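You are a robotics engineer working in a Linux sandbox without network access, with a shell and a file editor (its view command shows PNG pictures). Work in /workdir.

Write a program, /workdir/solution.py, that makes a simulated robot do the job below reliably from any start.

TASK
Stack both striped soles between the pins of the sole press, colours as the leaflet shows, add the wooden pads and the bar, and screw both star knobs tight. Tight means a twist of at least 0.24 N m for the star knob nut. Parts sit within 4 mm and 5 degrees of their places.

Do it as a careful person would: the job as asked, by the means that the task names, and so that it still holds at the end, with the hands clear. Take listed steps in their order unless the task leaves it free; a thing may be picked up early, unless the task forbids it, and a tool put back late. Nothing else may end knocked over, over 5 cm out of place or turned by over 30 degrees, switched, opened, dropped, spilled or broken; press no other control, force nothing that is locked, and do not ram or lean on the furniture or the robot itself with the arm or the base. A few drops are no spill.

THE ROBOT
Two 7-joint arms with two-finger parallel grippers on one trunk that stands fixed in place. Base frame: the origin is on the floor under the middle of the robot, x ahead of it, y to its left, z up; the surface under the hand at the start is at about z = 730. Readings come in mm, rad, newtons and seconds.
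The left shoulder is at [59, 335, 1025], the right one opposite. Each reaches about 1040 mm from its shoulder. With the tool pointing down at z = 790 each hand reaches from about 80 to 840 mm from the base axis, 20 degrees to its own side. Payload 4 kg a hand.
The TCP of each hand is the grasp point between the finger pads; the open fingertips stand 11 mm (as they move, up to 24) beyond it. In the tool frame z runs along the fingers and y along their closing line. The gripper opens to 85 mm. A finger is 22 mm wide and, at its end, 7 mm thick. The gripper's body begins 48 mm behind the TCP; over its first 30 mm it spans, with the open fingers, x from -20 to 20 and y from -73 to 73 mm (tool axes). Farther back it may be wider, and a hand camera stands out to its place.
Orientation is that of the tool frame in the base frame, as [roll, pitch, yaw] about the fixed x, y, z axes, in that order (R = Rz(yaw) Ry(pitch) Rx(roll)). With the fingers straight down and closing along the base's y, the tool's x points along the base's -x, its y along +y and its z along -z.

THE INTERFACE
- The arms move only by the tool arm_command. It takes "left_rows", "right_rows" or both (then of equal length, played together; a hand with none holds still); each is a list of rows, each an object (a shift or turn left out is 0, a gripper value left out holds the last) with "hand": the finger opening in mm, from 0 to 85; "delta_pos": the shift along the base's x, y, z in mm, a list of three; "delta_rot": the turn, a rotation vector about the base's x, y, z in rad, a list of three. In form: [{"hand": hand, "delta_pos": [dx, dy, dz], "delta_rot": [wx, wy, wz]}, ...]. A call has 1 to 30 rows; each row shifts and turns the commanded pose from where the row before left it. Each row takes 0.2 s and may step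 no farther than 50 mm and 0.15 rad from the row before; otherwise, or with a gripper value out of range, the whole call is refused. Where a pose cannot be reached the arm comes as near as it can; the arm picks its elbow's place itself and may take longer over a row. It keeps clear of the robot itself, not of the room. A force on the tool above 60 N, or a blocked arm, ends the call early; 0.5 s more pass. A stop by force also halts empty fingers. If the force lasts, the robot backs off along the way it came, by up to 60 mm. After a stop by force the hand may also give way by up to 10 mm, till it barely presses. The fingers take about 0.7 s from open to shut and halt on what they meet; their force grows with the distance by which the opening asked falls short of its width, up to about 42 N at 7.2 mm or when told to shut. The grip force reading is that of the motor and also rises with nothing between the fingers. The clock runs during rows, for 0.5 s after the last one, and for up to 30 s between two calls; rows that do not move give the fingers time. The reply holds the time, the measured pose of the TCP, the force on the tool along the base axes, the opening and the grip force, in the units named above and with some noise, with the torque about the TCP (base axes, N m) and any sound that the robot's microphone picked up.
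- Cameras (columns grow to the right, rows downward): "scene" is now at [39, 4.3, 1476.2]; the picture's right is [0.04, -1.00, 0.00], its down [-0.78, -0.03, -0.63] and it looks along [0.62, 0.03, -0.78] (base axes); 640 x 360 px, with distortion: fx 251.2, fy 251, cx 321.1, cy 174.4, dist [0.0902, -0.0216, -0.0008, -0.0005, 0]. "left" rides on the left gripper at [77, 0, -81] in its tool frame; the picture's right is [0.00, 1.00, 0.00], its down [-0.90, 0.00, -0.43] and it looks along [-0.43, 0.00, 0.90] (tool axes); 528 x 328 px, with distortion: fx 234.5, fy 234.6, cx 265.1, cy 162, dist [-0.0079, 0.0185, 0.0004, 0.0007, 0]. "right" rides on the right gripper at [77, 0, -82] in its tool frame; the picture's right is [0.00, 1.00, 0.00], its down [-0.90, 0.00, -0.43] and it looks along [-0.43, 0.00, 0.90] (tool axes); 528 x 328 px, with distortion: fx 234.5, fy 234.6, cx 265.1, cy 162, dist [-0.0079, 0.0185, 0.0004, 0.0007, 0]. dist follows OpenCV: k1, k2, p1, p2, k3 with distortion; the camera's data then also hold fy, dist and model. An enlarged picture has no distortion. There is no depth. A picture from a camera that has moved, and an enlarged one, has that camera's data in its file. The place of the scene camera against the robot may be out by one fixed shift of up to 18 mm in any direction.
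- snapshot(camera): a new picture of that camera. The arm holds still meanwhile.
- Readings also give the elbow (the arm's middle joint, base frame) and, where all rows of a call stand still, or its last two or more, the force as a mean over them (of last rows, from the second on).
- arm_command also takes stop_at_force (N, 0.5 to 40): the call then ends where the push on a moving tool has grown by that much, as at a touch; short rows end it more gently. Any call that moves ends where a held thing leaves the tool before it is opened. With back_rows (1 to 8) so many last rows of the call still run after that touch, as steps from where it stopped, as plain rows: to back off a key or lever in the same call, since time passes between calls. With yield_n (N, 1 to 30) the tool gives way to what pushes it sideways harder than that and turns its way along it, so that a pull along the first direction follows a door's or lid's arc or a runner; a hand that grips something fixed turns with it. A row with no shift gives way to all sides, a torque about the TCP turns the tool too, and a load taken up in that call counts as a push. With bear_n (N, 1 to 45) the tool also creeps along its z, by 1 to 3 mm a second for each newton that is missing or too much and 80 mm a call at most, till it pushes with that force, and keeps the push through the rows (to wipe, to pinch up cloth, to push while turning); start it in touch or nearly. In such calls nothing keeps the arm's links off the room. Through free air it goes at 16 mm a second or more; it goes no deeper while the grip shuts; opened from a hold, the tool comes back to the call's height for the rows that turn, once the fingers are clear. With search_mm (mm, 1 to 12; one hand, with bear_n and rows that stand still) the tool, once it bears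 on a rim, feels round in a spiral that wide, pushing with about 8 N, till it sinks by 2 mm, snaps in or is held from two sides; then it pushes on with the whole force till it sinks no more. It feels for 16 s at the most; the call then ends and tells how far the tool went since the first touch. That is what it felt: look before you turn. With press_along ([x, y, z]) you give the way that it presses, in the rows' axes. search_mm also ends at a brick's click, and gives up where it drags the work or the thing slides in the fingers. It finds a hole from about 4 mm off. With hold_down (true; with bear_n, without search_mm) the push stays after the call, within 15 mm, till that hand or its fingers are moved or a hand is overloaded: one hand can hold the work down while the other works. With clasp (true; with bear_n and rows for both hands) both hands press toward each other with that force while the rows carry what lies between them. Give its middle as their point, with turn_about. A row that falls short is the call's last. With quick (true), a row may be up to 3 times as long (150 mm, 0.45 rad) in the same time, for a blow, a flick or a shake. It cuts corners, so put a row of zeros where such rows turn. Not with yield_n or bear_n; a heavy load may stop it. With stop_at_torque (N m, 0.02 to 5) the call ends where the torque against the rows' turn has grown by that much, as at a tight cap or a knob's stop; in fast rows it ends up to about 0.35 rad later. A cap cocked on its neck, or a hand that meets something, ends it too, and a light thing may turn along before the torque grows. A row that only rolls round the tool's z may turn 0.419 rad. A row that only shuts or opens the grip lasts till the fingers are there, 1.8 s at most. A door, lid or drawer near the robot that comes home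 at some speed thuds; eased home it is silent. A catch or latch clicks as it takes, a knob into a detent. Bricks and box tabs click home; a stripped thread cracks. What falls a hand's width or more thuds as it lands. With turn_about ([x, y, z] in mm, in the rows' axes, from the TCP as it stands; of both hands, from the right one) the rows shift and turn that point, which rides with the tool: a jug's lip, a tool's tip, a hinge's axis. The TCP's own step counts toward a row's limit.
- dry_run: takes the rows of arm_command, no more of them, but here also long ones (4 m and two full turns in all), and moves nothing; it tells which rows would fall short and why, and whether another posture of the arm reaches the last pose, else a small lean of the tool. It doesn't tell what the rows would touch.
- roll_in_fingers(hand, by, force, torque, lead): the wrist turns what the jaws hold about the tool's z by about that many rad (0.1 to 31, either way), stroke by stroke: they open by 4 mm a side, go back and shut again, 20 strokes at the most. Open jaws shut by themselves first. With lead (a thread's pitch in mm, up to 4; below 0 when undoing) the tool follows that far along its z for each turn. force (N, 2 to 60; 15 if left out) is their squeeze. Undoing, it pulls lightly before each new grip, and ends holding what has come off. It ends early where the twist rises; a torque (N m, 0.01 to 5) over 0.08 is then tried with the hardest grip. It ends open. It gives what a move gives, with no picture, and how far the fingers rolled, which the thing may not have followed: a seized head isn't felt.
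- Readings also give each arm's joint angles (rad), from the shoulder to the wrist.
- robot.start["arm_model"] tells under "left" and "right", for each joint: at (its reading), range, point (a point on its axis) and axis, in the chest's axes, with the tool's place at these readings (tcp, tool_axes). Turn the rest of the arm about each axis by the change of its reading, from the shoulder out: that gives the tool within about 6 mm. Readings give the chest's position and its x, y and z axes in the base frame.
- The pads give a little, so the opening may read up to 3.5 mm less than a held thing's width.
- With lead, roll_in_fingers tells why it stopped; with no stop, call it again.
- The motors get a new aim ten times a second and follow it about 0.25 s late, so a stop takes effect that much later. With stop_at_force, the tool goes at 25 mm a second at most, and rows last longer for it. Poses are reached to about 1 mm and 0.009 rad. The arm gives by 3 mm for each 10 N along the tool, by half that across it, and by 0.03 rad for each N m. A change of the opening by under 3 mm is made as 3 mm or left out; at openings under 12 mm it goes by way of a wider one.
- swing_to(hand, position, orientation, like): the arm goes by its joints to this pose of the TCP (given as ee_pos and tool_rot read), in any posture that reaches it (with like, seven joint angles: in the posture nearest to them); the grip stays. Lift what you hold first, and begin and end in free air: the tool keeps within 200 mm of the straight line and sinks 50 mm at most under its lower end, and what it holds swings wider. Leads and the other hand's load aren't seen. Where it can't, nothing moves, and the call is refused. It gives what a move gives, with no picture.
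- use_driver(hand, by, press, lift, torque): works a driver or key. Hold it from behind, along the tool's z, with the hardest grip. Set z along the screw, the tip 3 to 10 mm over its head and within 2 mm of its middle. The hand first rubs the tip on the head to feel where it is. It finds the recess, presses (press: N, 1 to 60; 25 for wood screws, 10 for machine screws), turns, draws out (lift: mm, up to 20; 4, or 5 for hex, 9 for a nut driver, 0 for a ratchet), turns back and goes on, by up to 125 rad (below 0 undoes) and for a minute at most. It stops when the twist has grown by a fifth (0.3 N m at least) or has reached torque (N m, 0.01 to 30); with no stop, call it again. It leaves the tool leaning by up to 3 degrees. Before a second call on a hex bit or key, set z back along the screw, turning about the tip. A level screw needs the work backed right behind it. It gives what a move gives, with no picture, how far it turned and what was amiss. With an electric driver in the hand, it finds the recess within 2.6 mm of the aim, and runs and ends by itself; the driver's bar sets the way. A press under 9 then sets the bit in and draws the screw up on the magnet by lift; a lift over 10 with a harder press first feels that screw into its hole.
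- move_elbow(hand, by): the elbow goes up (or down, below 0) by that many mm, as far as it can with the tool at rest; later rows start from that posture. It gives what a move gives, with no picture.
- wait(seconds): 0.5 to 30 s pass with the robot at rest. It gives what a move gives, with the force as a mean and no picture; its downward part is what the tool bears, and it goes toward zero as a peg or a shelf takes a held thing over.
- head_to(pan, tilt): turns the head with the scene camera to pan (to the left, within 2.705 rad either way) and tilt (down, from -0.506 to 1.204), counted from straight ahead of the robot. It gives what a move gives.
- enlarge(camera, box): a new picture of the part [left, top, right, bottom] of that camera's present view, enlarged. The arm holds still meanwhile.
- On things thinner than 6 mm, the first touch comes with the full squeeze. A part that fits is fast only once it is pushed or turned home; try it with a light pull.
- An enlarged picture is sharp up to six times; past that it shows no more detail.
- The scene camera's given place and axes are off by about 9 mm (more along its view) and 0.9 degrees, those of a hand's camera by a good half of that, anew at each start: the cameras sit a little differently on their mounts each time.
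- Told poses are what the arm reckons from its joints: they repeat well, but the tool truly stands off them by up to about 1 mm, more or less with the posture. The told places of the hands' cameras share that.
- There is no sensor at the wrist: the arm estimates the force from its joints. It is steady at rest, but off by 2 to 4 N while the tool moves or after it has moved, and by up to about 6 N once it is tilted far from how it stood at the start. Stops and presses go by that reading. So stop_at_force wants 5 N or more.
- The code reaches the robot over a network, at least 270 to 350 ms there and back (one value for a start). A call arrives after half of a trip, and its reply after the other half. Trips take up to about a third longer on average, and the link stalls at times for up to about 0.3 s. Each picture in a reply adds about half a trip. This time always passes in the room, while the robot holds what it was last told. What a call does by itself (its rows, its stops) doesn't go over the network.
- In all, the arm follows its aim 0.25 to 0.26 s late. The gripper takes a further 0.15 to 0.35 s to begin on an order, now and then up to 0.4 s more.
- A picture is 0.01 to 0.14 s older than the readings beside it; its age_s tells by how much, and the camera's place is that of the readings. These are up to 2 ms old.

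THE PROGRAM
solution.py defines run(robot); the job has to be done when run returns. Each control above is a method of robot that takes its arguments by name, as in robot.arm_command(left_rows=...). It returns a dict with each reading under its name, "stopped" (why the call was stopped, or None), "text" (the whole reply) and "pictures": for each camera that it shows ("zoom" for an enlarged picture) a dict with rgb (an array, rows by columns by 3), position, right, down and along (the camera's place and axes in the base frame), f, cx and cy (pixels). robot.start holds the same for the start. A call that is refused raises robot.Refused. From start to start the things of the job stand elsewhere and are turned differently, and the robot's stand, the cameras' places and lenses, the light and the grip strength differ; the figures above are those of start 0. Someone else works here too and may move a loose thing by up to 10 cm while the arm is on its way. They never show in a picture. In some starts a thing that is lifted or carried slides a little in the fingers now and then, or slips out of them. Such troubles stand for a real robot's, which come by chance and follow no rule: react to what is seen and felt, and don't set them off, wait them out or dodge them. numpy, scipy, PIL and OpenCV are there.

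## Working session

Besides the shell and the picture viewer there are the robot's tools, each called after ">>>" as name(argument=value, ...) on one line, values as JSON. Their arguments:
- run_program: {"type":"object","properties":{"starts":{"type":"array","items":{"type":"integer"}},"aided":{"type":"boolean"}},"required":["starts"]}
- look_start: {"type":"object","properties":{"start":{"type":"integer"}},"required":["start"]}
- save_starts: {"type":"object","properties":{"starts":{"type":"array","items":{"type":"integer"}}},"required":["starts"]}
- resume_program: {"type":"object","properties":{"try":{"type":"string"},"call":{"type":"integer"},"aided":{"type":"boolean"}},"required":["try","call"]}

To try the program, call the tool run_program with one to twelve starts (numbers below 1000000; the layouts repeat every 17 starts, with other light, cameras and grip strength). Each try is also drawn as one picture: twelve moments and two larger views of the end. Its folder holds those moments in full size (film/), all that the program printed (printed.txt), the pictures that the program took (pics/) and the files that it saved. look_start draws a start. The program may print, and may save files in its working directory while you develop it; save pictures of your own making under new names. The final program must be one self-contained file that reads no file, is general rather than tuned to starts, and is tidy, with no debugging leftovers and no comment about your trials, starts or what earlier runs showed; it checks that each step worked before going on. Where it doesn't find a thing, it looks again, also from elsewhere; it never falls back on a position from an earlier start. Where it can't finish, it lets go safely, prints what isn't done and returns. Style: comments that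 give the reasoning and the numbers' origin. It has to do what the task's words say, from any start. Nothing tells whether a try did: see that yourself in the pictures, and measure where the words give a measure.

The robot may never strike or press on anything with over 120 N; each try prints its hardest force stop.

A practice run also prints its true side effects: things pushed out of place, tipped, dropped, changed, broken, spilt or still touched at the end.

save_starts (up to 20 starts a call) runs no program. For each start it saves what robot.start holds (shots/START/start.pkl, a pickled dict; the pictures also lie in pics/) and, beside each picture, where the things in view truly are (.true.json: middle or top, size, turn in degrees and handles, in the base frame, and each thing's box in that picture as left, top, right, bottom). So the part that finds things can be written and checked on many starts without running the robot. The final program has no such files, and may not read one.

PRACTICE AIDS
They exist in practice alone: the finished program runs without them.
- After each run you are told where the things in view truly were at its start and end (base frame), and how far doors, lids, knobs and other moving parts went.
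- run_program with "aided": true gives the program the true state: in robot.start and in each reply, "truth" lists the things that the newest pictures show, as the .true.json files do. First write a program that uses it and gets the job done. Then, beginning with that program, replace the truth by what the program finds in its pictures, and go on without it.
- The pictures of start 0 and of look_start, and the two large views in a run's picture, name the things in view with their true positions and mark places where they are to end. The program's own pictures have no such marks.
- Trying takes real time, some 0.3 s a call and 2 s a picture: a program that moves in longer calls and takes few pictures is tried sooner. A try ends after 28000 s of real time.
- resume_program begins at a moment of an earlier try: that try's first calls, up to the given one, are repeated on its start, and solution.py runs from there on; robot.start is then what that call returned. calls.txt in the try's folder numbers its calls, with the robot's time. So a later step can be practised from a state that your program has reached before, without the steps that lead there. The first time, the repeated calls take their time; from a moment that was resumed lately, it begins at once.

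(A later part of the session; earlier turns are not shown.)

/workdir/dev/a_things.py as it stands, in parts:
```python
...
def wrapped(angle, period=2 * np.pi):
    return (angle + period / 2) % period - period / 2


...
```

View /workdir/tmp/all.png

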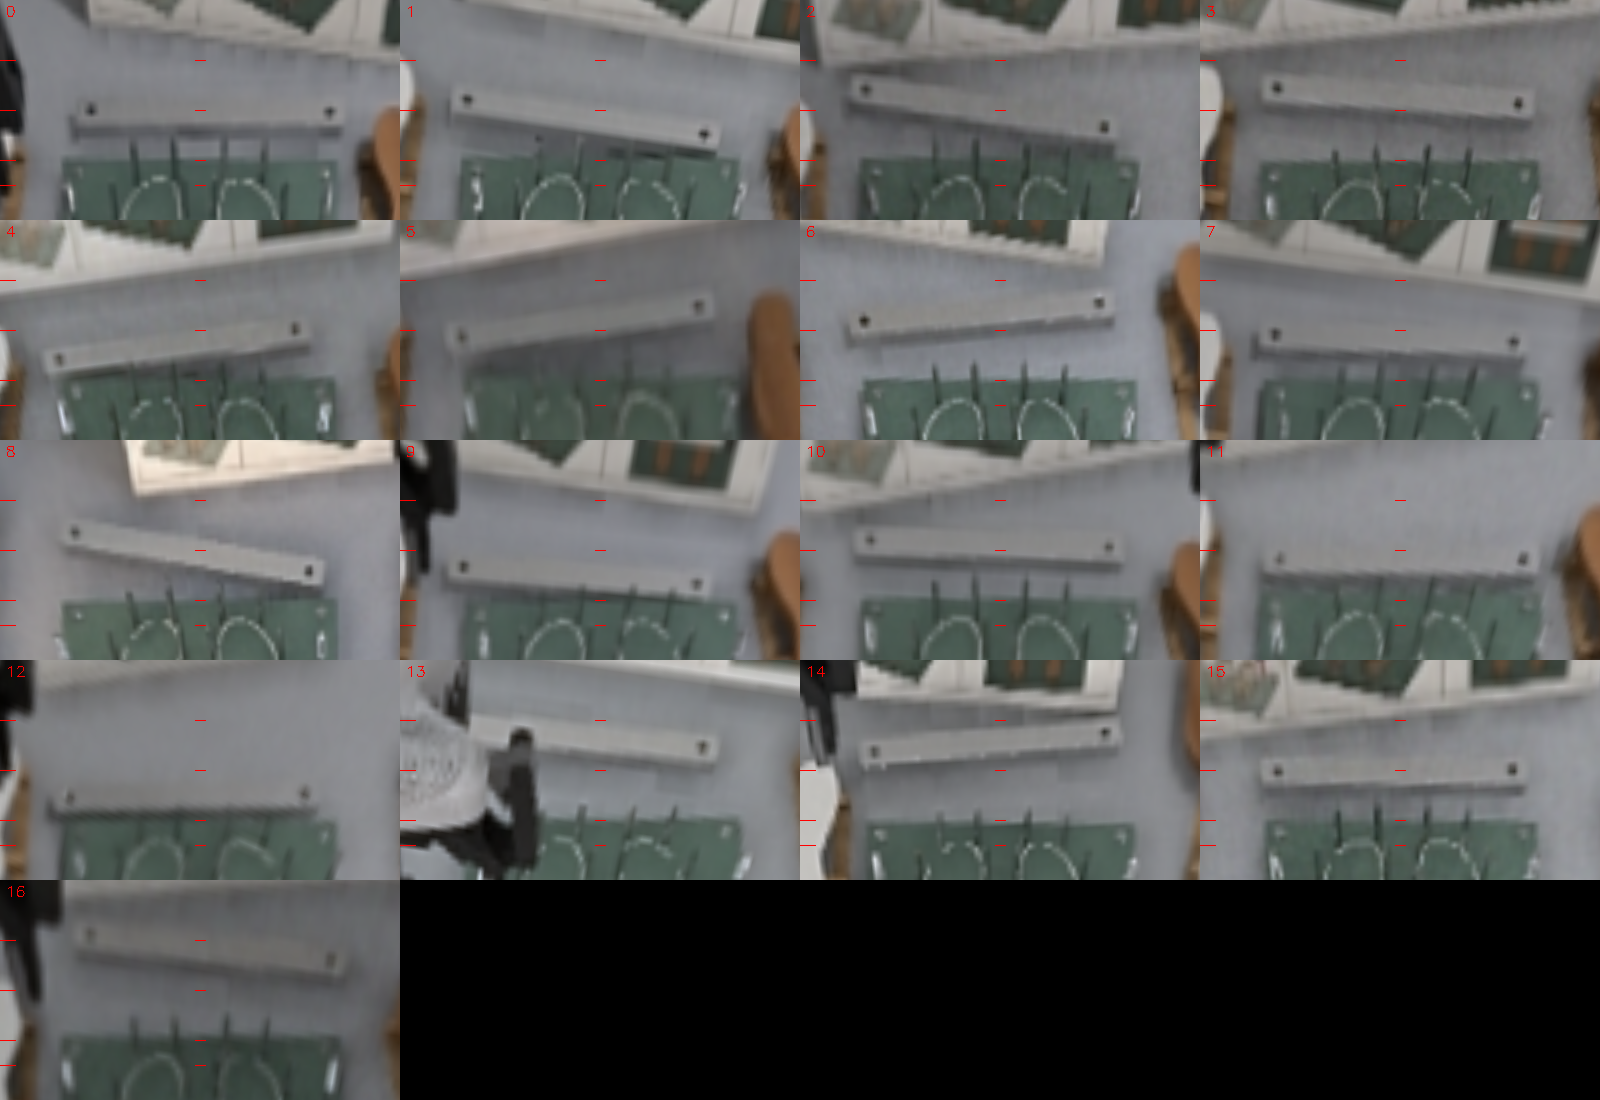

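```bash
cd /workdir; ls . dev runs
wc dev/*.py
```

```text
.:
dev
pics
runs
shots
solution.py
start0
tmp

dev:
a_things.py
b_vision.py
base0.py
fit0.py
fit1.py
mont.py
mv.py
t_gap.py
t_scene.py

runs:
002_start1
003_start0
004_start0
005_start0
006_start0
  179  1025  7270 dev/a_things.py
  211  1383 10762 dev/b_vision.py
   36   123  1936 dev/base0.py
   51   139  3369 dev/fit0.py
   48   129  2719 dev/fit1.py
   10    38   617 dev/mont.py
   23    72  1313 dev/mv.py
   19    63  1251 dev/t_gap.py
   18    62  1338 dev/t_scene.py
  595  3034 30575 total
```

```bash
cd /workdir && ls -la . dev tmp runs | head -100 && cat dev/a_things.py
```

```text
.:
total 40
drwxr-xr-x  8 agent agent 4096 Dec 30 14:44 .
drwxr-xr-x 22 root  root  4096 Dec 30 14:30 ..
drwxr-xr-x  2 agent agent 4096 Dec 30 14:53 dev
drwxr-xr-x  2 agent agent 4096 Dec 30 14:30 pics
drwxr-xr-x  7 agent agent 4096 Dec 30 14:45 runs
drwxr-xr-x 39 agent agent 4096 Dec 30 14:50 shots
-rw-r--r--  1 agent agent 3752 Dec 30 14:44 solution.py
drwxr-xr-x  3 agent agent 4096 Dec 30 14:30 start0
drwxr-xr-x  2 agent agent 4096 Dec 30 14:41 tmp

dev:
total 56
drwxr-xr-x 2 agent agent  4096 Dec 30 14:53 .
drwxr-xr-x 8 agent agent  4096 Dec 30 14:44 ..
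-rw-r--r-- 1 agent agent  7270 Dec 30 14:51 a_things.py
-rw-r--r-- 1 agent agent 10762 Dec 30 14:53 b_vision.py
-rw-r--r-- 1 agent agent  1936 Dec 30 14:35 base0.py
-rw-r--r-- 1 agent agent  3369 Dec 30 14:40 fit0.py
-rw-r--r-- 1 agent agent  2719 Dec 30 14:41 fit1.py
-rw-r--r-- 1 agent agent   617 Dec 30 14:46 mont.py
-rw-r--r-- 1 agent agent  1313 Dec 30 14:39 mv.py
-rw-r--r-- 1 agent agent  1251 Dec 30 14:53 t_gap.py
-rw-r--r-- 1 agent agent  1338 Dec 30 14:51 t_scene.py

runs:
total 28
drwxr-xr-x 7 agent agent 4096 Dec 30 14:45 .
drwxr-xr-x 8 agent agent 4096 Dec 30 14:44 ..
drwxr-xr-x 3 agent agent 4096 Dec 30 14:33 002_start1
drwxr-xr-x 4 agent agent 4096 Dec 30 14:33 003_start0
drwxr-xr-x 4 agent agent 4096 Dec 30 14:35 004_start0
drwxr-xr-x 4 agent agent 4096 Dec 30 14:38 005_start0
drwxr-xr-x 4 agent agent 4096 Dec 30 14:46 006_start0

tmp:
total 31764
drwxr-xr-x 2 agent agent     4096 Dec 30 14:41 .
drwxr-xr-x 8 agent agent     4096 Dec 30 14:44 ..
-rw-r--r-- 1 agent agent  1418588 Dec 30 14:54 all.png
-rw-r--r-- 1 agent agent  2938132 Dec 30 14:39 all0.png
-rw-r--r-- 1 agent agent  2875149 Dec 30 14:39 all1.png
-rw-r--r-- 1 agent agent  2903078 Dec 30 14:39 all2.png
-rw-r--r-- 1 agent agent     2825 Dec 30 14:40 fit0cam.pkl
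-rw-r--r-- 1 agent agent     2825 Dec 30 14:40 fit0tcp.pkl
-rw-r--r-- 1 agent agent 22362903 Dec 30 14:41 fit1.pkl
-rw-r--r-- 1 agent agent      562 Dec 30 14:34 truth.py
"""Stacks two striped soles in the sole press, adds the pads and the bar, and tightens both knobs.

Every thing is found by its outline: a coarse search in a picture redrawn as seen from above, then
a fit of the thing's edges to the picture. The clearances (0.8 mm at the pins and the studs) are
smaller than the errors of the told poses, so each part is lined up from a picture that shows both
the part in the fingers and the press: what is wrong with that camera's place then cancels.

Units are mm, rad and N. Poses are 4 x 4 matrices in the base frame.
"""
from collections import namedtuple

import cv2
import numpy as np
from scipy.interpolate import CubicSpline
from scipy.optimize import least_squares
from scipy.spatial.transform import Rotation


# ------------------------------------------------------------------------------------ poses

def shift(x=0.0, y=0.0, z=0.0):
    pose = np.eye(4)
    pose[:3, 3] = x, y, z
    return pose


def turn(x=0.0, y=0.0, z=0.0):
    """The turn given by a rotation vector."""
    pose = np.eye(4)
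    pose[:3, :3] = Rotation.from_rotvec([x, y, z]).as_matrix()
    return pose


def inverse(pose):
    return np.linalg.inv(pose)


def apply(pose, points):
    return np.asarray(points, float) @ pose[:3, :3].T + pose[:3, 3]


def rotvec(pose):
    return Rotation.from_matrix(pose[:3, :3]).as_rotvec()


def difference(a, b):
    """The shift and the turn that take pose a to pose b, in a's axes."""
    step = inverse(a) @ b
    return np.r_[step[:3, 3], rotvec(step)]


def stepped(pose, step):
    """The counterpart of difference."""
    return pose @ shift(*step[:3]) @ turn(*step[3:])


def yaw_of(pose):
    return np.arctan2(pose[1, 0], pose[0, 0])


def tilt_of(pose):
    return np.arccos(np.clip(pose[2, 2], -1, 1))


def distance(a, b):
    return np.linalg.norm(a[:3, 3] - b[:3, 3])


def levelled(pose):
    return shift(*pose[:3, 3]) @ turn(z=yaw_of(pose))


def raised(pose, by):
    return shift(z=by) @ pose


def wrapped(angle, period=2 * np.pi):
    return (angle + period / 2) % period - period / 2


# ----------------------------------------------------------------------------------- things
# All sizes are measured from enlarged hand camera pictures taken from several sides. A thing's
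# origin is the middle of its top face. The press has x toward the toes and y to the left.

TABLE_Z = 730.0
COLOURS = ("black", "orange", "white", "blue", "yellow")  # the leaflet's steps 2 to 6, bottom first
PLATE_SIZE, PLATE_HEIGHT, SLAT_HEIGHT = (188.0, 268.0), 12.0, 12.0
LAYER_HEIGHT, PAD_HEIGHT = 6.0, 14.0
SOLE_Y = 47.6  # each sole's middle lies this far to its side of the plate's middle
PIN_HEIGHT = 42.0
STUD_Y, STUD_HEIGHT, STUD_PITCH = 116.0, 76.0, 1.25  # M8
BAR_SIZE, BAR_HEIGHT, BAR_HOLE_RADIUS = (26.0, 262.0), 14.0, 4.75
KNOB_HEIGHT, STAR_HEIGHT, KNOB_HOLE_RADIUS = 21.0, 13.5, 4.25
STACK_HEIGHT = len(COLOURS) * LAYER_HEIGHT + PAD_HEIGHT

# The right sole's outline, anticlockwise, x toward the toe; the left one is its mirror image.
SOLE_OUTLINE = np.array([
    (73.1, 16.6), (67.3, 23.2), (59.0, 27.0), (50.0, 28.9), (41.0, 29.4), (31.9, 28.5),
    (23.1, 26.5), (14.5, 23.8), (6.1, 20.7), (-2.3, 17.7), (-10.8, 15.3), (-19.5, 14.5),
    (-28.3, 15.3), (-37.0, 17.0), (-45.8, 18.9), (-55.0, 19.6), (-64.2, 17.3), (-71.3, 11.5),
    (-74.4, 3.2), (-74.3, -5.8), (-71.0, -13.7), (-64.6, -18.7), (-56.5, -21.0), (-47.8, -21.9),
    (-38.7, -22.2), (-29.7, -22.4), (-20.8, -23.2), (-12.0, -24.4), (-3.1, -25.8), (5.7, -27.4),
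    (14.6, -28.8), (23.5, -29.4), (32.2, -28.9), (40.8, -27.2), (49.0, -24.1), (56.6, -19.8),
    (63.1, -14.4), (68.7, -8.1), (73.0, -0.4), (74.7, 8.1)])

# The columns of an outline, which has one row for each of its points.
POINT, OUTWARD, WALL, PAINTED = slice(0, 3), slice(3, 6), 6, 7


def outline(xy, wall, painted=False):
    """A closed edge with the material on its left, over a side wall that goes `wall` mm down."""
    along = np.roll(xy, -1, 0) - np.roll(xy, 1, 0)
    along /= np.linalg.norm(along, axis=1, keepdims=True)
    one = np.ones(len(xy))
    return np.c_[xy, 0 * one, along[:, 1], -along[:, 0], 0 * one, wall * one, painted * one]


def sole_outline(side, wall, painted=False):
    corners = SOLE_OUTLINE if side < 0 else SOLE_OUTLINE[::-1] * [1, -1]
    curve = CubicSpline(np.arange(len(corners) + 1), np.r_[corners, corners[:1]], bc_type="periodic")
    return outline(curve(np.arange(0, len(corners), 0.25)), wall, painted)


def box_outline(size, wall, spacing):
    corners = np.array([(1, -1), (1, 1), (-1, 1), (-1, -1)]) * np.array(size) / 2
    sides = []
    for a, b in zip(corners, np.roll(corners, -1, 0)):
        length = np.linalg.norm(b - a)
        xy = np.linspace(a, b, max(int(length / spacing), 12))
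        sides.append(outline(xy, wall)[1:-1])  # the corners are rounded
    return np.vstack(sides)


def hole_outline(y, radius):
    angle = np.linspace(2 * np.pi, 0, 24, endpoint=False)
    return outline(np.c_[radius * np.cos(angle), y + radius * np.sin(angle)], 0.0)


def knob_outline():
    angle = np.linspace(0, 2 * np.pi, 80, endpoint=False)
    radius = 16.7 + 1.75 * np.cos(5 * angle)  # five lobes, one of them on the x axis
    star = outline(np.c_[radius * np.cos(angle), radius * np.sin(angle)], STAR_HEIGHT)
    return np.r_[star, hole_outline(0.0, KNOB_HOLE_RADIUS)]


def painted_sole(side):
    """The white line on the plate: 1.5 mm wide, just inside the sole's edge."""
    line = sole_outline(side, 0.0, painted=True)[::2]
    line[:, POINT] += [0, side * SOLE_Y, 0] - 0.75 * line[:, OUTWARD]
    return line


# edges: its outline; spots: (x, y, colour) that its top shows; period: the turn after which it
# looks the same; grip: the pose of the place between the pads, x along them; width: there.
Thing = namedtuple("Thing", "name edges spots height period grip width", defaults=(None, None))


def sole_part(side, colour):
    height = PAD_HEIGHT if colour == "wood" else LAYER_HEIGHT
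    name = ("left " if side > 0 else "right ") + ("pad" if colour == "wood" else colour + " layer")
    # At the waist, both edges are parallel over the 22 mm of a finger, so the grip cannot twist it.
    grip = shift(-25.2, side * 3.6) @ turn(z=side * 0.085)
    spots = [(x, 0, colour) for x in (-55, -30, 0, 25, 50)]
    return Thing(name, sole_outline(side, height), spots, height, 2 * np.pi, grip, 38.9)


PLATE_EDGES = box_outline(PLATE_SIZE, PLATE_HEIGHT, 5.0)
PRESS = Thing("press", np.r_[PLATE_EDGES, painted_sole(1), painted_sole(-1)],
              [(x, y, "green") for x in (-50, 50) for y in (-105, 0, 105)], PLATE_HEIGHT, 2 * np.pi)
FILLED_PRESS = PRESS._replace(edges=PLATE_EDGES)  # the soles cover the white lines
BAR = Thing("bar", np.r_[box_outline(BAR_SIZE, BAR_HEIGHT, 3.0), hole_outline(STUD_Y, BAR_HOLE_RADIUS),
                         hole_outline(-STUD_Y, BAR_HOLE_RADIUS)],
            [(0, STUD_Y, "hole"), (0, -STUD_Y, "hole"), (0, 0, "grey")], BAR_HEIGHT, np.pi,
            turn(z=np.pi / 2), BAR_SIZE[0])
# One pad meets the lobe on the x axis (18.5 mm out), the other the two lobes opposite (15.5 mm).
KNOB = Thing("knob", knob_outline(), [(x, y, "black") for x in (-7, 7) for y in (-7, 7)], KNOB_HEIGHT,
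             2 * np.pi / 5, shift(1.5) @ turn(z=np.pi / 2), 34.0)
```

```bash
cd /workdir && cat dev/b_vision.py
```

```text
# --------------------------------------------------------------------------------- pictures

def camera_pose(picture):
    pose = shift(*picture["position"])
    axes = np.c_[picture["right"], picture["down"], picture["along"]]
    pose[:3, :3] = Rotation.from_matrix(axes).as_matrix()
    return pose


def sample(image, uv):
    uv = uv.astype(np.float32)
    return cv2.remap(image, uv[..., 0], uv[..., 1], cv2.INTER_LINEAR, borderMode=cv2.BORDER_REPLICATE)


def greys(rgb):
    """The unsaturated, not too dark pixels: mostly the table."""
    pixels = rgb.reshape(-1, 3)
    chosen = (pixels.min(1) > 0.75 * pixels.max(1)) & (pixels.max(1) > 60)
    return pixels[chosen] if chosen.any() else pixels


def colour_cast(picture):
    grey = greys(cv2.GaussianBlur(picture["rgb"].astype(np.float32), (0, 0), 2))
    return np.median(grey / grey.mean(1, keepdims=True), 0)


class View:
    """An undistorted picture, the camera's pose, and the pixels that the own fingers hide."""

    def __init__(self, picture, pose, cast, blockers=()):
        self.rgb = (picture["rgb"] / cast).astype(np.float32)
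        self.pose, self.f = pose, picture["f"]
        self.centre = np.array([picture["cx"], picture["cy"]])
        self.smooth = cv2.GaussianBlur(self.rgb, (0, 0), 1.0)
        self.slope_v, self.slope_u = np.gradient(self.smooth, axis=(0, 1))
        self.grain = np.median(np.linalg.norm(self.slope_u, axis=2))
        self.free = np.zeros(self.rgb.shape[:2], np.float32)
        self.free[3:-3, 3:-3] = 1
        for corners in blockers:
            cv2.fillConvexPoly(self.free, cv2.convexHull(self.project(corners).astype(np.int32)), 0)

    def local(self, points):
        return (points - self.pose[:3, 3]) @ self.pose[:3, :3]

    def project(self, points):
        local = self.local(points)
        return local[..., :2] / np.maximum(local[..., 2:], 1.0) * self.f + self.centre

    def pixel_size(self, points):
        return np.maximum(self.local(points)[..., 2], 1.0) / self.f

    def sees(self, uv):
        return sample(self.free, uv.reshape(len(uv), -1, 2)).reshape(uv.shape[:-1]) > 0.99


def colour_mask(rgb, colour, table):
    """Which pixels have the colour; `table` is the brightness of the table in that picture."""
    hue, saturation, value = cv2.split(cv2.cvtColor(rgb, cv2.COLOR_RGB2HSV))
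    if colour == "hole":  # a dark spot of some 10 mm, in a top view with 2 mm pixels
        return value < 0.8 * cv2.morphologyEx(value, cv2.MORPH_CLOSE, np.ones((8, 8), np.uint8))
    brownish = (12 < hue) & (hue < 39)
    # Orange and wood share their hue; their saturations are about 0.77 and 0.55.
    return {"black": (saturation < 0.3) & (value < 0.7 * table),
            "white": (saturation < 0.17) & (value > 0.9 * table),
            "grey": saturation < 0.25,
            "blue": (195 < hue) & (hue < 235) & (saturation > 0.4),
            "yellow": (40 < hue) & (hue < 70) & (saturation > 0.35),
            "orange": brownish & (saturation > 0.665),
            "wood": brownish & (0.35 < saturation) & (saturation <= 0.665),
            "green": (95 < hue) & (hue < 185) & (saturation > 0.09)}[colour]


# --------------------------------------------------------------------- fitting an outline

Edges = namedtuple("Edges", "points target normal pixel wall painted found")
Fit = namedtuple("Fit", "pose support")


def find_edges(view, edges, pose, reach):
    """Seeks the picture's edge within `reach` mm of each visible point of the outline."""
    points, outward = edges[:, POINT], edges[:, OUTWARD]
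    uv = view.project(apply(pose, points))
    along = view.project(apply(pose, points + 0.1 * np.cross([0, 0, 1], outward))) - uv
    along /= np.linalg.norm(along, axis=1, keepdims=True) + 1e-9
    normal = np.c_[-along[:, 1], along[:, 0]]
    pixel = view.pixel_size(apply(pose, points))
    # A side wall that faces the camera has two edges. Far apart, each is sought by itself; close
    # together, the one that is found may be either.
    foot = points - edges[:, [WALL]] * [0, 0, 1]
    wall = np.maximum(((view.project(apply(pose, foot)) - uv) * normal).sum(1), 0) * pixel
    apart = wall > 2 * reach + 3 * pixel
    wall[apart] = 0
    points = np.r_[points, foot[apart]]
    rows = np.r_[np.arange(len(edges)), np.flatnonzero(apart)]
    uv = view.project(apply(pose, points)) + (normal * (wall / pixel / 2)[:, None])[rows]
    span = ((reach + wall / 2) / pixel + 1.5)[rows]
    seen = view.sees(uv) & view.sees(uv - normal[rows] * span[:, None])
    if not seen.any():
        return None
    points, rows, uv, span = points[seen], rows[seen], uv[seen], span[seen]
    along, normal, painted = along[rows], normal[rows], edges[rows, PAINTED] > 0

    offsets = np.linspace(-1, 1, 41) * span[:, None]
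    line = uv[:, None] + normal[:, None] * offsets[..., None]
    slope = 0
    for aside in (-2, 0, 2):  # a mean along the edge, against the grain
        at = line + aside * along[:, None]
        slope += (sample(view.slope_u, at) * normal[:, None, [0]]
                  + sample(view.slope_v, at) * normal[:, None, [1]]) / 3
    brightness = sample(view.smooth, line).min(2)
    ridge = (brightness - brightness.min(1, keepdims=True)) / 3
    strength = np.where(painted[:, None], ridge, np.linalg.norm(slope, axis=2))
    before, middle, after = strength[:, :-2], strength[:, 1:-1], strength[:, 2:]
    # The faces are plain, so the first clear edge from the inside is the thing's own; later ones
    # belong to its shadow or to what lies behind it.
    least = np.maximum(np.where(painted, 0.9, 0.35) * strength.max(1), 2.0 * view.grain)
    peaks = (middle > before) & (middle >= after) & (middle > least[:, None])
    first = np.arange(len(rows)), peaks.argmax(1)
    bend = np.minimum(before[first] - 2 * middle[first] + after[first], -1e-6)
    between = np.clip((before[first] - after[first]) / (2 * bend), -1, 1)
    offset = offsets[:, 1:-1][first] + between * span / 20
    target = uv + normal * offset[:, None]
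    return Edges(points, target, normal, pixel[rows], wall[rows], painted, peaks.any(1) & view.sees(target))


def edge_misses(view, found, pose):
    """How far (mm) each edge lies outside the outline, and how a step of the pose changes that."""
    world = apply(pose, found.points)
    local = view.local(world)
    misses = ((found.target - view.project(world)) * found.normal).sum(1) * found.pixel
    misses -= found.wall * (misses > found.wall / 2)
    depthwise = -(found.normal * local[:, :2]).sum(1) / local[:, 2]
    by_shift = np.c_[found.normal, depthwise] @ view.pose[:3, :3].T @ pose[:3, :3]
    # Blur and glare make all edges of a thing seem a little further out or in: the last column.
    return misses, np.c_[by_shift, np.cross(found.points, by_shift), found.pixel * ~found.painted]


def fit(view, thing, guess, spread, reach=6.0):
    """Refines a pose. `spread` is how far the guess may be off: (xy, z, tilt, yaw).

    The support is the share of the visible outline that has an edge where it should.
    """
    xy, z, tilt, yaw = spread
    stiffness = np.diag(1 / np.array([xy, xy, z, tilt, tilt, yaw, 0.15]) ** 2)
    pose, swell = guess, 0.0
    for reach in np.r_[np.geomspace(reach, 1.0, 5), 1.0]:
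        found = find_edges(view, thing.edges, pose, reach)
        if found is None or len(found.points) < 20:
            return Fit(guess, 0.0)
        tolerance = np.sqrt((reach / 3) ** 2 + (0.5 * found.pixel) ** 2 + (found.wall / 3) ** 2)
        for _ in range(4):
            misses, slopes = edge_misses(view, found, pose)
            misses -= swell * slopes[:, 6]
            weights = found.found / (tolerance ** 2 * (1 + (misses / tolerance) ** 2) ** 2)
            step = np.linalg.solve(
                slopes.T * weights @ slopes + stiffness,
                slopes.T * weights @ misses - stiffness @ np.r_[difference(guess, pose), swell])
            pose, swell = stepped(pose, step[:6]), swell + step[6]
    return Fit(pose, np.mean(found.found & (abs(misses) < 1.5 * tolerance)))


# -------------------------------------------------------------------- searching a picture

def search(view, thing, centre, radius, z, count=4):
    """Level poses, best first, at which the thing may lie with its top at height z."""
    step = 2.0
    size = int(np.abs(thing.edges[:, :2]).max() * 1.25 / step) + 2
    half = int(radius / step) + size
    ticks = np.arange(-half, half + 1) * step
    grid = np.stack(np.meshgrid(centre[0] + ticks, centre[1] + ticks, [z], indexing="ij"), -1)[:, :, 0]
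    uv = view.project(grid)
    seen = view.sees(uv)
    if not seen.any():
        return []
    blur = max(0.4 * step / np.median(view.pixel_size(grid)[seen]), 0.6)
    top = sample(cv2.GaussianBlur(view.rgb, (0, 0), blur), uv)
    table = np.median(greys(view.smooth).max(1))
    masks = {colour: (colour_mask(top, colour, table) & seen).astype(np.uint8) for *_, colour in thing.spots}
    masks = {colour: cv2.dilate(mask, np.ones((3, 3))) for colour, mask in masks.items()}
    # Edge directions as doubled angles, so that light-on-dark and dark-on-light count alike, and
    # with their strength capped, so that a faint outline beats a few strong stray lines.
    slope_x, slope_y = np.gradient(np.log(top + 20), axis=(0, 1))
    field = ((slope_x + 1j * slope_y) ** 2).sum(2) * seen
    field /= abs(field) + 0.003
    field = cv2.GaussianBlur(np.dstack([field.real, field.imag]).astype(np.float32), (0, 0), 1.0)

    best = np.zeros((2 * (half - size) + 1,) * 2, np.float32)
    best_yaw = best.copy()
    for yaw in np.arange(-thing.period / 2, thing.period / 2, min(3.0 / (size * step), 0.1) * 1.6):
        facing = turn(z=yaw)
        cells = np.round(apply(facing, thing.edges[:, POINT])[:, :2] / step).astype(int) + size
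        outward = apply(facing, thing.edges[:, OUTWARD])
        doubled = (outward[:, 0] + 1j * outward[:, 1]) ** 2 / len(cells)
        template = np.zeros((2 * size + 1, 2 * size + 1, 2), np.float32)
        np.add.at(template, tuple(cells.T), np.c_[doubled.real, doubled.imag])
        right_colour = 0.0
        for x, y, colour in thing.spots:
            i, j = np.round(apply(facing, [x, y, 0])[:2] / step).astype(int) + size
            right_colour += masks[colour][i:i + len(best), j:j + len(best)] / len(thing.spots)
        score = cv2.matchTemplate(field, template, cv2.TM_CCORR) * right_colour ** 2 * (right_colour > 0.55)
        best_yaw[score > best] = yaw
        best = np.maximum(best, score)

    poses = []
    while len(poses) < count and best.max() > 0.12:
        i, j = np.unravel_index(best.argmax(), best.shape)
        poses.append(shift(*grid[i + size, j + size]) @ turn(z=best_yaw[i, j]))
        best[max(i - 6, 0):i + 7, max(j - 6, 0):j + 7] = 0
    return poses
```

```bash
cd /workdir && cat dev/base0.py && cat dev/t_scene.py && cat dev/t_gap.py && cat dev/mont.py && cat tmp/truth.py && cat solution.py
```

```text
import numpy as np, pickle
from scipy.spatial.transform import Rotation as Rot
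DOWN=np.diag([-1.,1.,-1.])
def Rz(a): return Rot.from_rotvec([0,0,a]).as_matrix()
def Ry(a): return Rot.from_rotvec([0,a,0]).as_matrix()
def Rx(a): return Rot.from_rotvec([a,0,0]).as_matrix()
class B:
    def __init__(s,robot):
        s.robot=robot; s.r=robot.start; s.log=[]
    def pose(s,h): return np.array(s.r[h+'_ee_pos']), Rot.from_euler('xyz',s.r[h+'_tool_rot']).as_matrix()
    def move(s,h,p,R=None,step=30,hand=None,**kw):
        p0,R0=s.pose(h)
        if R is None: R=R0
        d=np.array(p,float)-p0; w=Rot.from_matrix(R@R0.T).as_rotvec()
        n=max(1,int(np.ceil(max(np.linalg.norm(d)/step,np.linalg.norm(w)/0.13))))
        row={'delta_pos':(d/n).tolist(),'delta_rot':(w/n).tolist()}
        if hand is not None: row['hand']=hand
        rows=[row]*n+[{}]
        while rows:
            s.r=s.robot.arm_command(**{h+'_rows':rows[:30]},**kw); rows=rows[30:]
            if s.r['stopped']: print('STOP',s.r['stopped']); break
        e=s.pose(h)[0]-p
        print(h,'moved to',np.round(p,1),'err',e.round(1),'F',s.r[h+'_force'],s.r[h+'_joint angles'])
    def grip(s,h,g):
        s.r=s.robot.arm_command(**{h+'_rows':[{'hand':g}]})
        print('grip',g,s.r[h+'_finger_gap'],s.r[h+'_finger_force'])
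    def pic(s,h,box=None,tag=''):
        r=s.robot.snapshot(camera=h) if box is None else s.robot.enlarge(camera=h,box=[float(b) for b in box])
        pic=r['pictures'][h if box is None else 'zoom']
        s.log.append(dict(tag=tag,h=h,pic=pic,r={k:v for k,v in s.r.items() if k!='pictures'},keys={k:v for k,v in r.items() if k!='pictures'}))
        return pic
    def aim(s,h,target,R,dist):
        "put the camera dist from target, looking at it"
        along=R@np.array([-0.43,0,0.903]); cam=np.array(target)-along*dist
        s.move(h,cam-R@np.array([77,0,-81.]),R)
    def save(s,name): pickle.dump(s.log,open(name,'wb'))
import sys,pickle,time; sys.path.insert(0,'tmp'); sys.path.insert(0,'dev')
exec(open('dev/a_things.py').read()+open('dev/b_vision.py').read())
from truth import truth
np.set_printoptions(suppress=True,precision=2,linewidth=200)
def undist(p):
    K=np.array([[p['f'],0,p['cx']],[0,p['fy'],p['cy']],[0,0,1]]); K2=K.copy(); K2[1,1]=p['f']
    q=dict(p); q['rgb']=cv2.undistort(p['rgb'],K,np.array(p['dist']),None,K2); return q
L=pickle.load(open('runs/005_start0/cal0.pkl','rb')); x,S,_=pickle.load(open('tmp/fit1.pkl','rb'))
s=pickle.load(open('shots/0/start.pkl','rb')); cast=colour_cast(s['pictures']['right']); print(cast,[colour_cast(L[i]['pic']) for i in (41,43,51,53)])
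def view(i): return View(L[i]['pic'],stepped(camera_pose(L[i]['pic']),np.r_[x[:3],x[3:6]/1000]),cast)
for i,things,z in [(53,[sole_part(-1,c) for c in COLOURS+('wood',)]+[sole_part(1,'blue')],748),(53,[KNOB],751),(0,[PRESS],742),(30,[PRESS,BAR],743),(32,[BAR],744),(12,[BAR],744),(37,[KNOB],751),(41,[sole_part(-1,c) for c in COLOURS],748)]:
    v=view(i)
    for th in things:
        t=time.time(); c=search(v,th,(620,-100),250,z); t=time.time()-t
        print(i,th.name,'%.2fs'%t,end=' ')
        for p in c:
            f=fit(v,th,p,(5,4,.1,.1)); print('|',p[:2,3],f.pose[:3,3],np.degrees(rotvec(f.pose)).round(1),round(f.support,2),end=' ')
        print()
import sys,pickle,time; sys.path.insert(0,'tmp'); sys.path.insert(0,'dev')
exec(open('dev/a_things.py').read()+open('dev/b_vision.py').read())
from truth import truth
from mont import mont
np.set_printoptions(suppress=True,precision=1,linewidth=200)
def undist(p):
    K=np.array([[p['f'],0,p['cx']],[0,p['fy'],p['cy']],[0,0,1]]); K2=K.copy(); K2[1,1]=p['f']
    q=dict(p); q['rgb']=cv2.undistort(p['rgb'],K,np.array(p['dist']),None,K2); return q
ims=[]
for i in range(17):
    s=pickle.load(open(f'shots/{i}/start.pkl','rb')); p=undist(s['pictures']['scene']); v=View(p,camera_pose(p),colour_cast(p))
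    bar=[t for t in truth(i) if 'bar' in t['name']][0]
    c=search(v,PRESS,(620,0),250,742); fs=[fit(v,PRESS,q,(8,.1,.001,.1),8) for q in c]; P=max(fs,key=lambda f:f.support).pose
    print(i,bar['centre'],bar['yaw'],P[:2,3],np.degrees(yaw_of(P)).round(1),[round(f.support,2) for f in fs])
    g=np.stack(np.meshgrid(np.arange(260,40,-1.),np.arange(200,-200,-1.),[-6.],indexing='ij'),-1)[:,:,0]
    im=sample(v.rgb,v.project(apply(P,g))).clip(0,255).astype(np.uint8)[:,:,::-1].copy()
    for x in (75,100,150,200): cv2.line(im,(0,260-x),(15,260-x),(0,0,255)); cv2.line(im,(195,260-x),(205,260-x),(0,0,255))
    ims.append(im)
mont(ims,4,(400,220))
import sys,cv2,numpy as np
def mont(ims,cols=3,size=(528,328),out='/workdir/tmp/all.png',labels=None):
    a=[]
    for i,im in enumerate(ims):
        l=labels[i] if labels else str(i)
        if isinstance(im,str): l=im.split('/')[-1][:-4]; im=cv2.imread(im)
        im=cv2.resize(np.ascontiguousarray(im),size,interpolation=cv2.INTER_AREA if im.shape[1]>size[0] else cv2.INTER_LINEAR); cv2.putText(im,l,(5,16),0,0.5,(0,0,255),1); a.append(im)
    while len(a)%cols: a.append(a[0]*0)
    cv2.imwrite(out,np.vstack([np.hstack(a[i:i+cols]) for i in range(0,len(a),cols)]))
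if __name__=='__main__': mont(sys.argv[1:])
import json,pickle,glob
def truth(i):
    T={}
    for c in ['scene','left','right']:
        for t in json.load(open(f'/workdir/shots/{i}/pics/000_{c}.true.json'))['things']:
            T[(t['name'],tuple(t['centre']))]=t
    return list(T.values())
if __name__=='__main__':
  for i in range(17):
    print(i,' | '.join(f"{t['name'][:3]} {t['centre'][0]:.0f},{t['centre'][1]:.0f},{t['centre'][2]:.0f} {t.get('yaw'):.0f}/{t['tilt']}" for t in truth(i) if 'layer' in t['name'] or 'pad' in t['name']))
  print(set(t['name'] for i in range(17) for t in truth(i)))
import numpy as np, pickle
from scipy.spatial.transform import Rotation as Rot
DOWN=np.diag([-1.,1.,-1.])
def Rz(a): return Rot.from_rotvec([0,0,a]).as_matrix()
def Ry(a): return Rot.from_rotvec([0,a,0]).as_matrix()
def Rx(a): return Rot.from_rotvec([a,0,0]).as_matrix()
class B:
    def __init__(s,robot):
        s.robot=robot; s.r=robot.start; s.log=[]
    def pose(s,h): return np.array(s.r[h+'_ee_pos']), Rot.from_euler('xyz',s.r[h+'_tool_rot']).as_matrix()
    def move(s,h,p,R=None,step=30,hand=None,**kw):
        p0,R0=s.pose(h)
        if R is None: R=R0
        d=np.array(p,float)-p0; w=Rot.from_matrix(R@R0.T).as_rotvec()
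        n=max(1,int(np.ceil(max(np.linalg.norm(d)/step,np.linalg.norm(w)/0.13))))
        row={'delta_pos':(d/n).tolist(),'delta_rot':(w/n).tolist()}
        if hand is not None: row['hand']=hand
        rows=[row]*n+[{}]
        while rows:
            s.r=s.robot.arm_command(**{h+'_rows':rows[:30]},**kw); rows=rows[30:]
            if s.r['stopped']: print('STOP',s.r['stopped']); break
        e=s.pose(h)[0]-p
        print(h,'moved to',np.round(p,1),'err',e.round(1),'F',s.r[h+'_force'],s.r[h+'_joint angles'])
    def grip(s,h,g):
        s.r=s.robot.arm_command(**{h+'_rows':[{'hand':g}]})
        print('grip',g,s.r[h+'_finger_gap'],s.r[h+'_finger_force'])
    def pic(s,h,box=None,tag=''):
        r=s.robot.snapshot(camera=h) if box is None else s.robot.enlarge(camera=h,box=[float(b) for b in box])
        pic=r['pictures'][h if box is None else 'zoom']
        s.log.append(dict(tag=tag,h=h,pic=pic,r={k:v for k,v in s.r.items() if k!='pictures'},keys={k:v for k,v in r.items() if k!='pictures'}))
        return pic
    def aim(s,h,target,R,dist):
        "put the camera dist from target, looking at it"
        along=R@np.array([-0.43,0,0.903]); cam=np.array(target)-along*dist
        s.move(h,cam-R@np.array([77,0,-81.]),R)
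    def save(s,name): pickle.dump(s.log,open(name,'wb'))
def run(robot):
    b=B(robot); h='right'
    b.move('left',[420,420,1060],Rz(-1.5)@DOWN)
    b.move('left',[420,420,1060],Rz(-3.14)@DOWN)
    b.move(h,[500,-200,1000],Rz(-1.5)@DOWN)
    N=Rz(-np.pi)@DOWN
    b.move(h,[500,-200,1000],N)
    r=robot.dry_run(right_rows=[{'delta_pos':[400,0,0]}]); print(r)
    r=robot.dry_run(right_rows=[{'delta_rot':[0,0,-3.0]}]); print(r)
    r=robot.dry_run(right_rows=[{'delta_rot':[0,0,1.0]}]); print(r)
    b.move(h,[625,-22,830],N)
    b.pic(h,[100,0,430,205])
    for d in [(1,0,0),(1,0,0),(-1,0,0),(-1,0,0),(0,0,0),(0,.5,0),(0,.5,0),(0,-.5,0),(0,-.5,0),(0,0,10),(0,0,-10),(0,0,-10),(0,0,-10),(10,0,0),(-10,0,0),(0,10,0),(0,-10,0)]:
        b.r=robot.arm_command(right_rows=[{'delta_pos':list(d)}])
        print(d,b.r['right_ee_pos'],b.r['right_tool_rot'],b.r['right_force'])
        b.pic(h,[100,0,430,205])
    b.r=robot.wait(seconds=2);print(b.r['right_ee_pos'],b.r['right_tool_rot'],b.r['right_force']);b.pic(h,[100,0,430,205])
    b.save('small.pkl'); b.log=[]
    # the bar, gripped with a lean
    b.move(h,[625,-22,900],N)
    R=Ry(-0.2)@Rx(0.6)@Rz(np.pi/2)@N
    z=R[:,2]; print(z)
    G=np.array([789.3,19.5,738.5])-z*17
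    b.move(h,G+[-30,0,110],R,hand=45)
    b.pic(h,[0,0,528,328]); b.pic('scene',[240,100,420,200])
    b.move(h,G+[0,0,30],R); b.pic(h,[0,0,528,328])
    b.move(h,G,R,step=4,stop_at_force=8); b.pic(h,[0,0,528,328])
    b.grip(h,0); b.pic(h,[0,0,528,328]); b.pic('scene',[280,110,380,166])
    b.move(h,G+[0,0,40],R,step=10); b.r=robot.wait(seconds=1); print(b.r['text'],[t for t in b.r['truth'] if 'bar' in t['name']])
    b.pic(h,[0,0,528,328]);b.pic(h,[150,0,380,143]); b.pic('scene',[280,100,380,156])
    b.r=robot.wait(seconds=20); print([t for t in b.r['truth'] if 'bar' in t['name']])
    b.pic(h,[150,0,380,143])
    b.save('bar.pkl')
```

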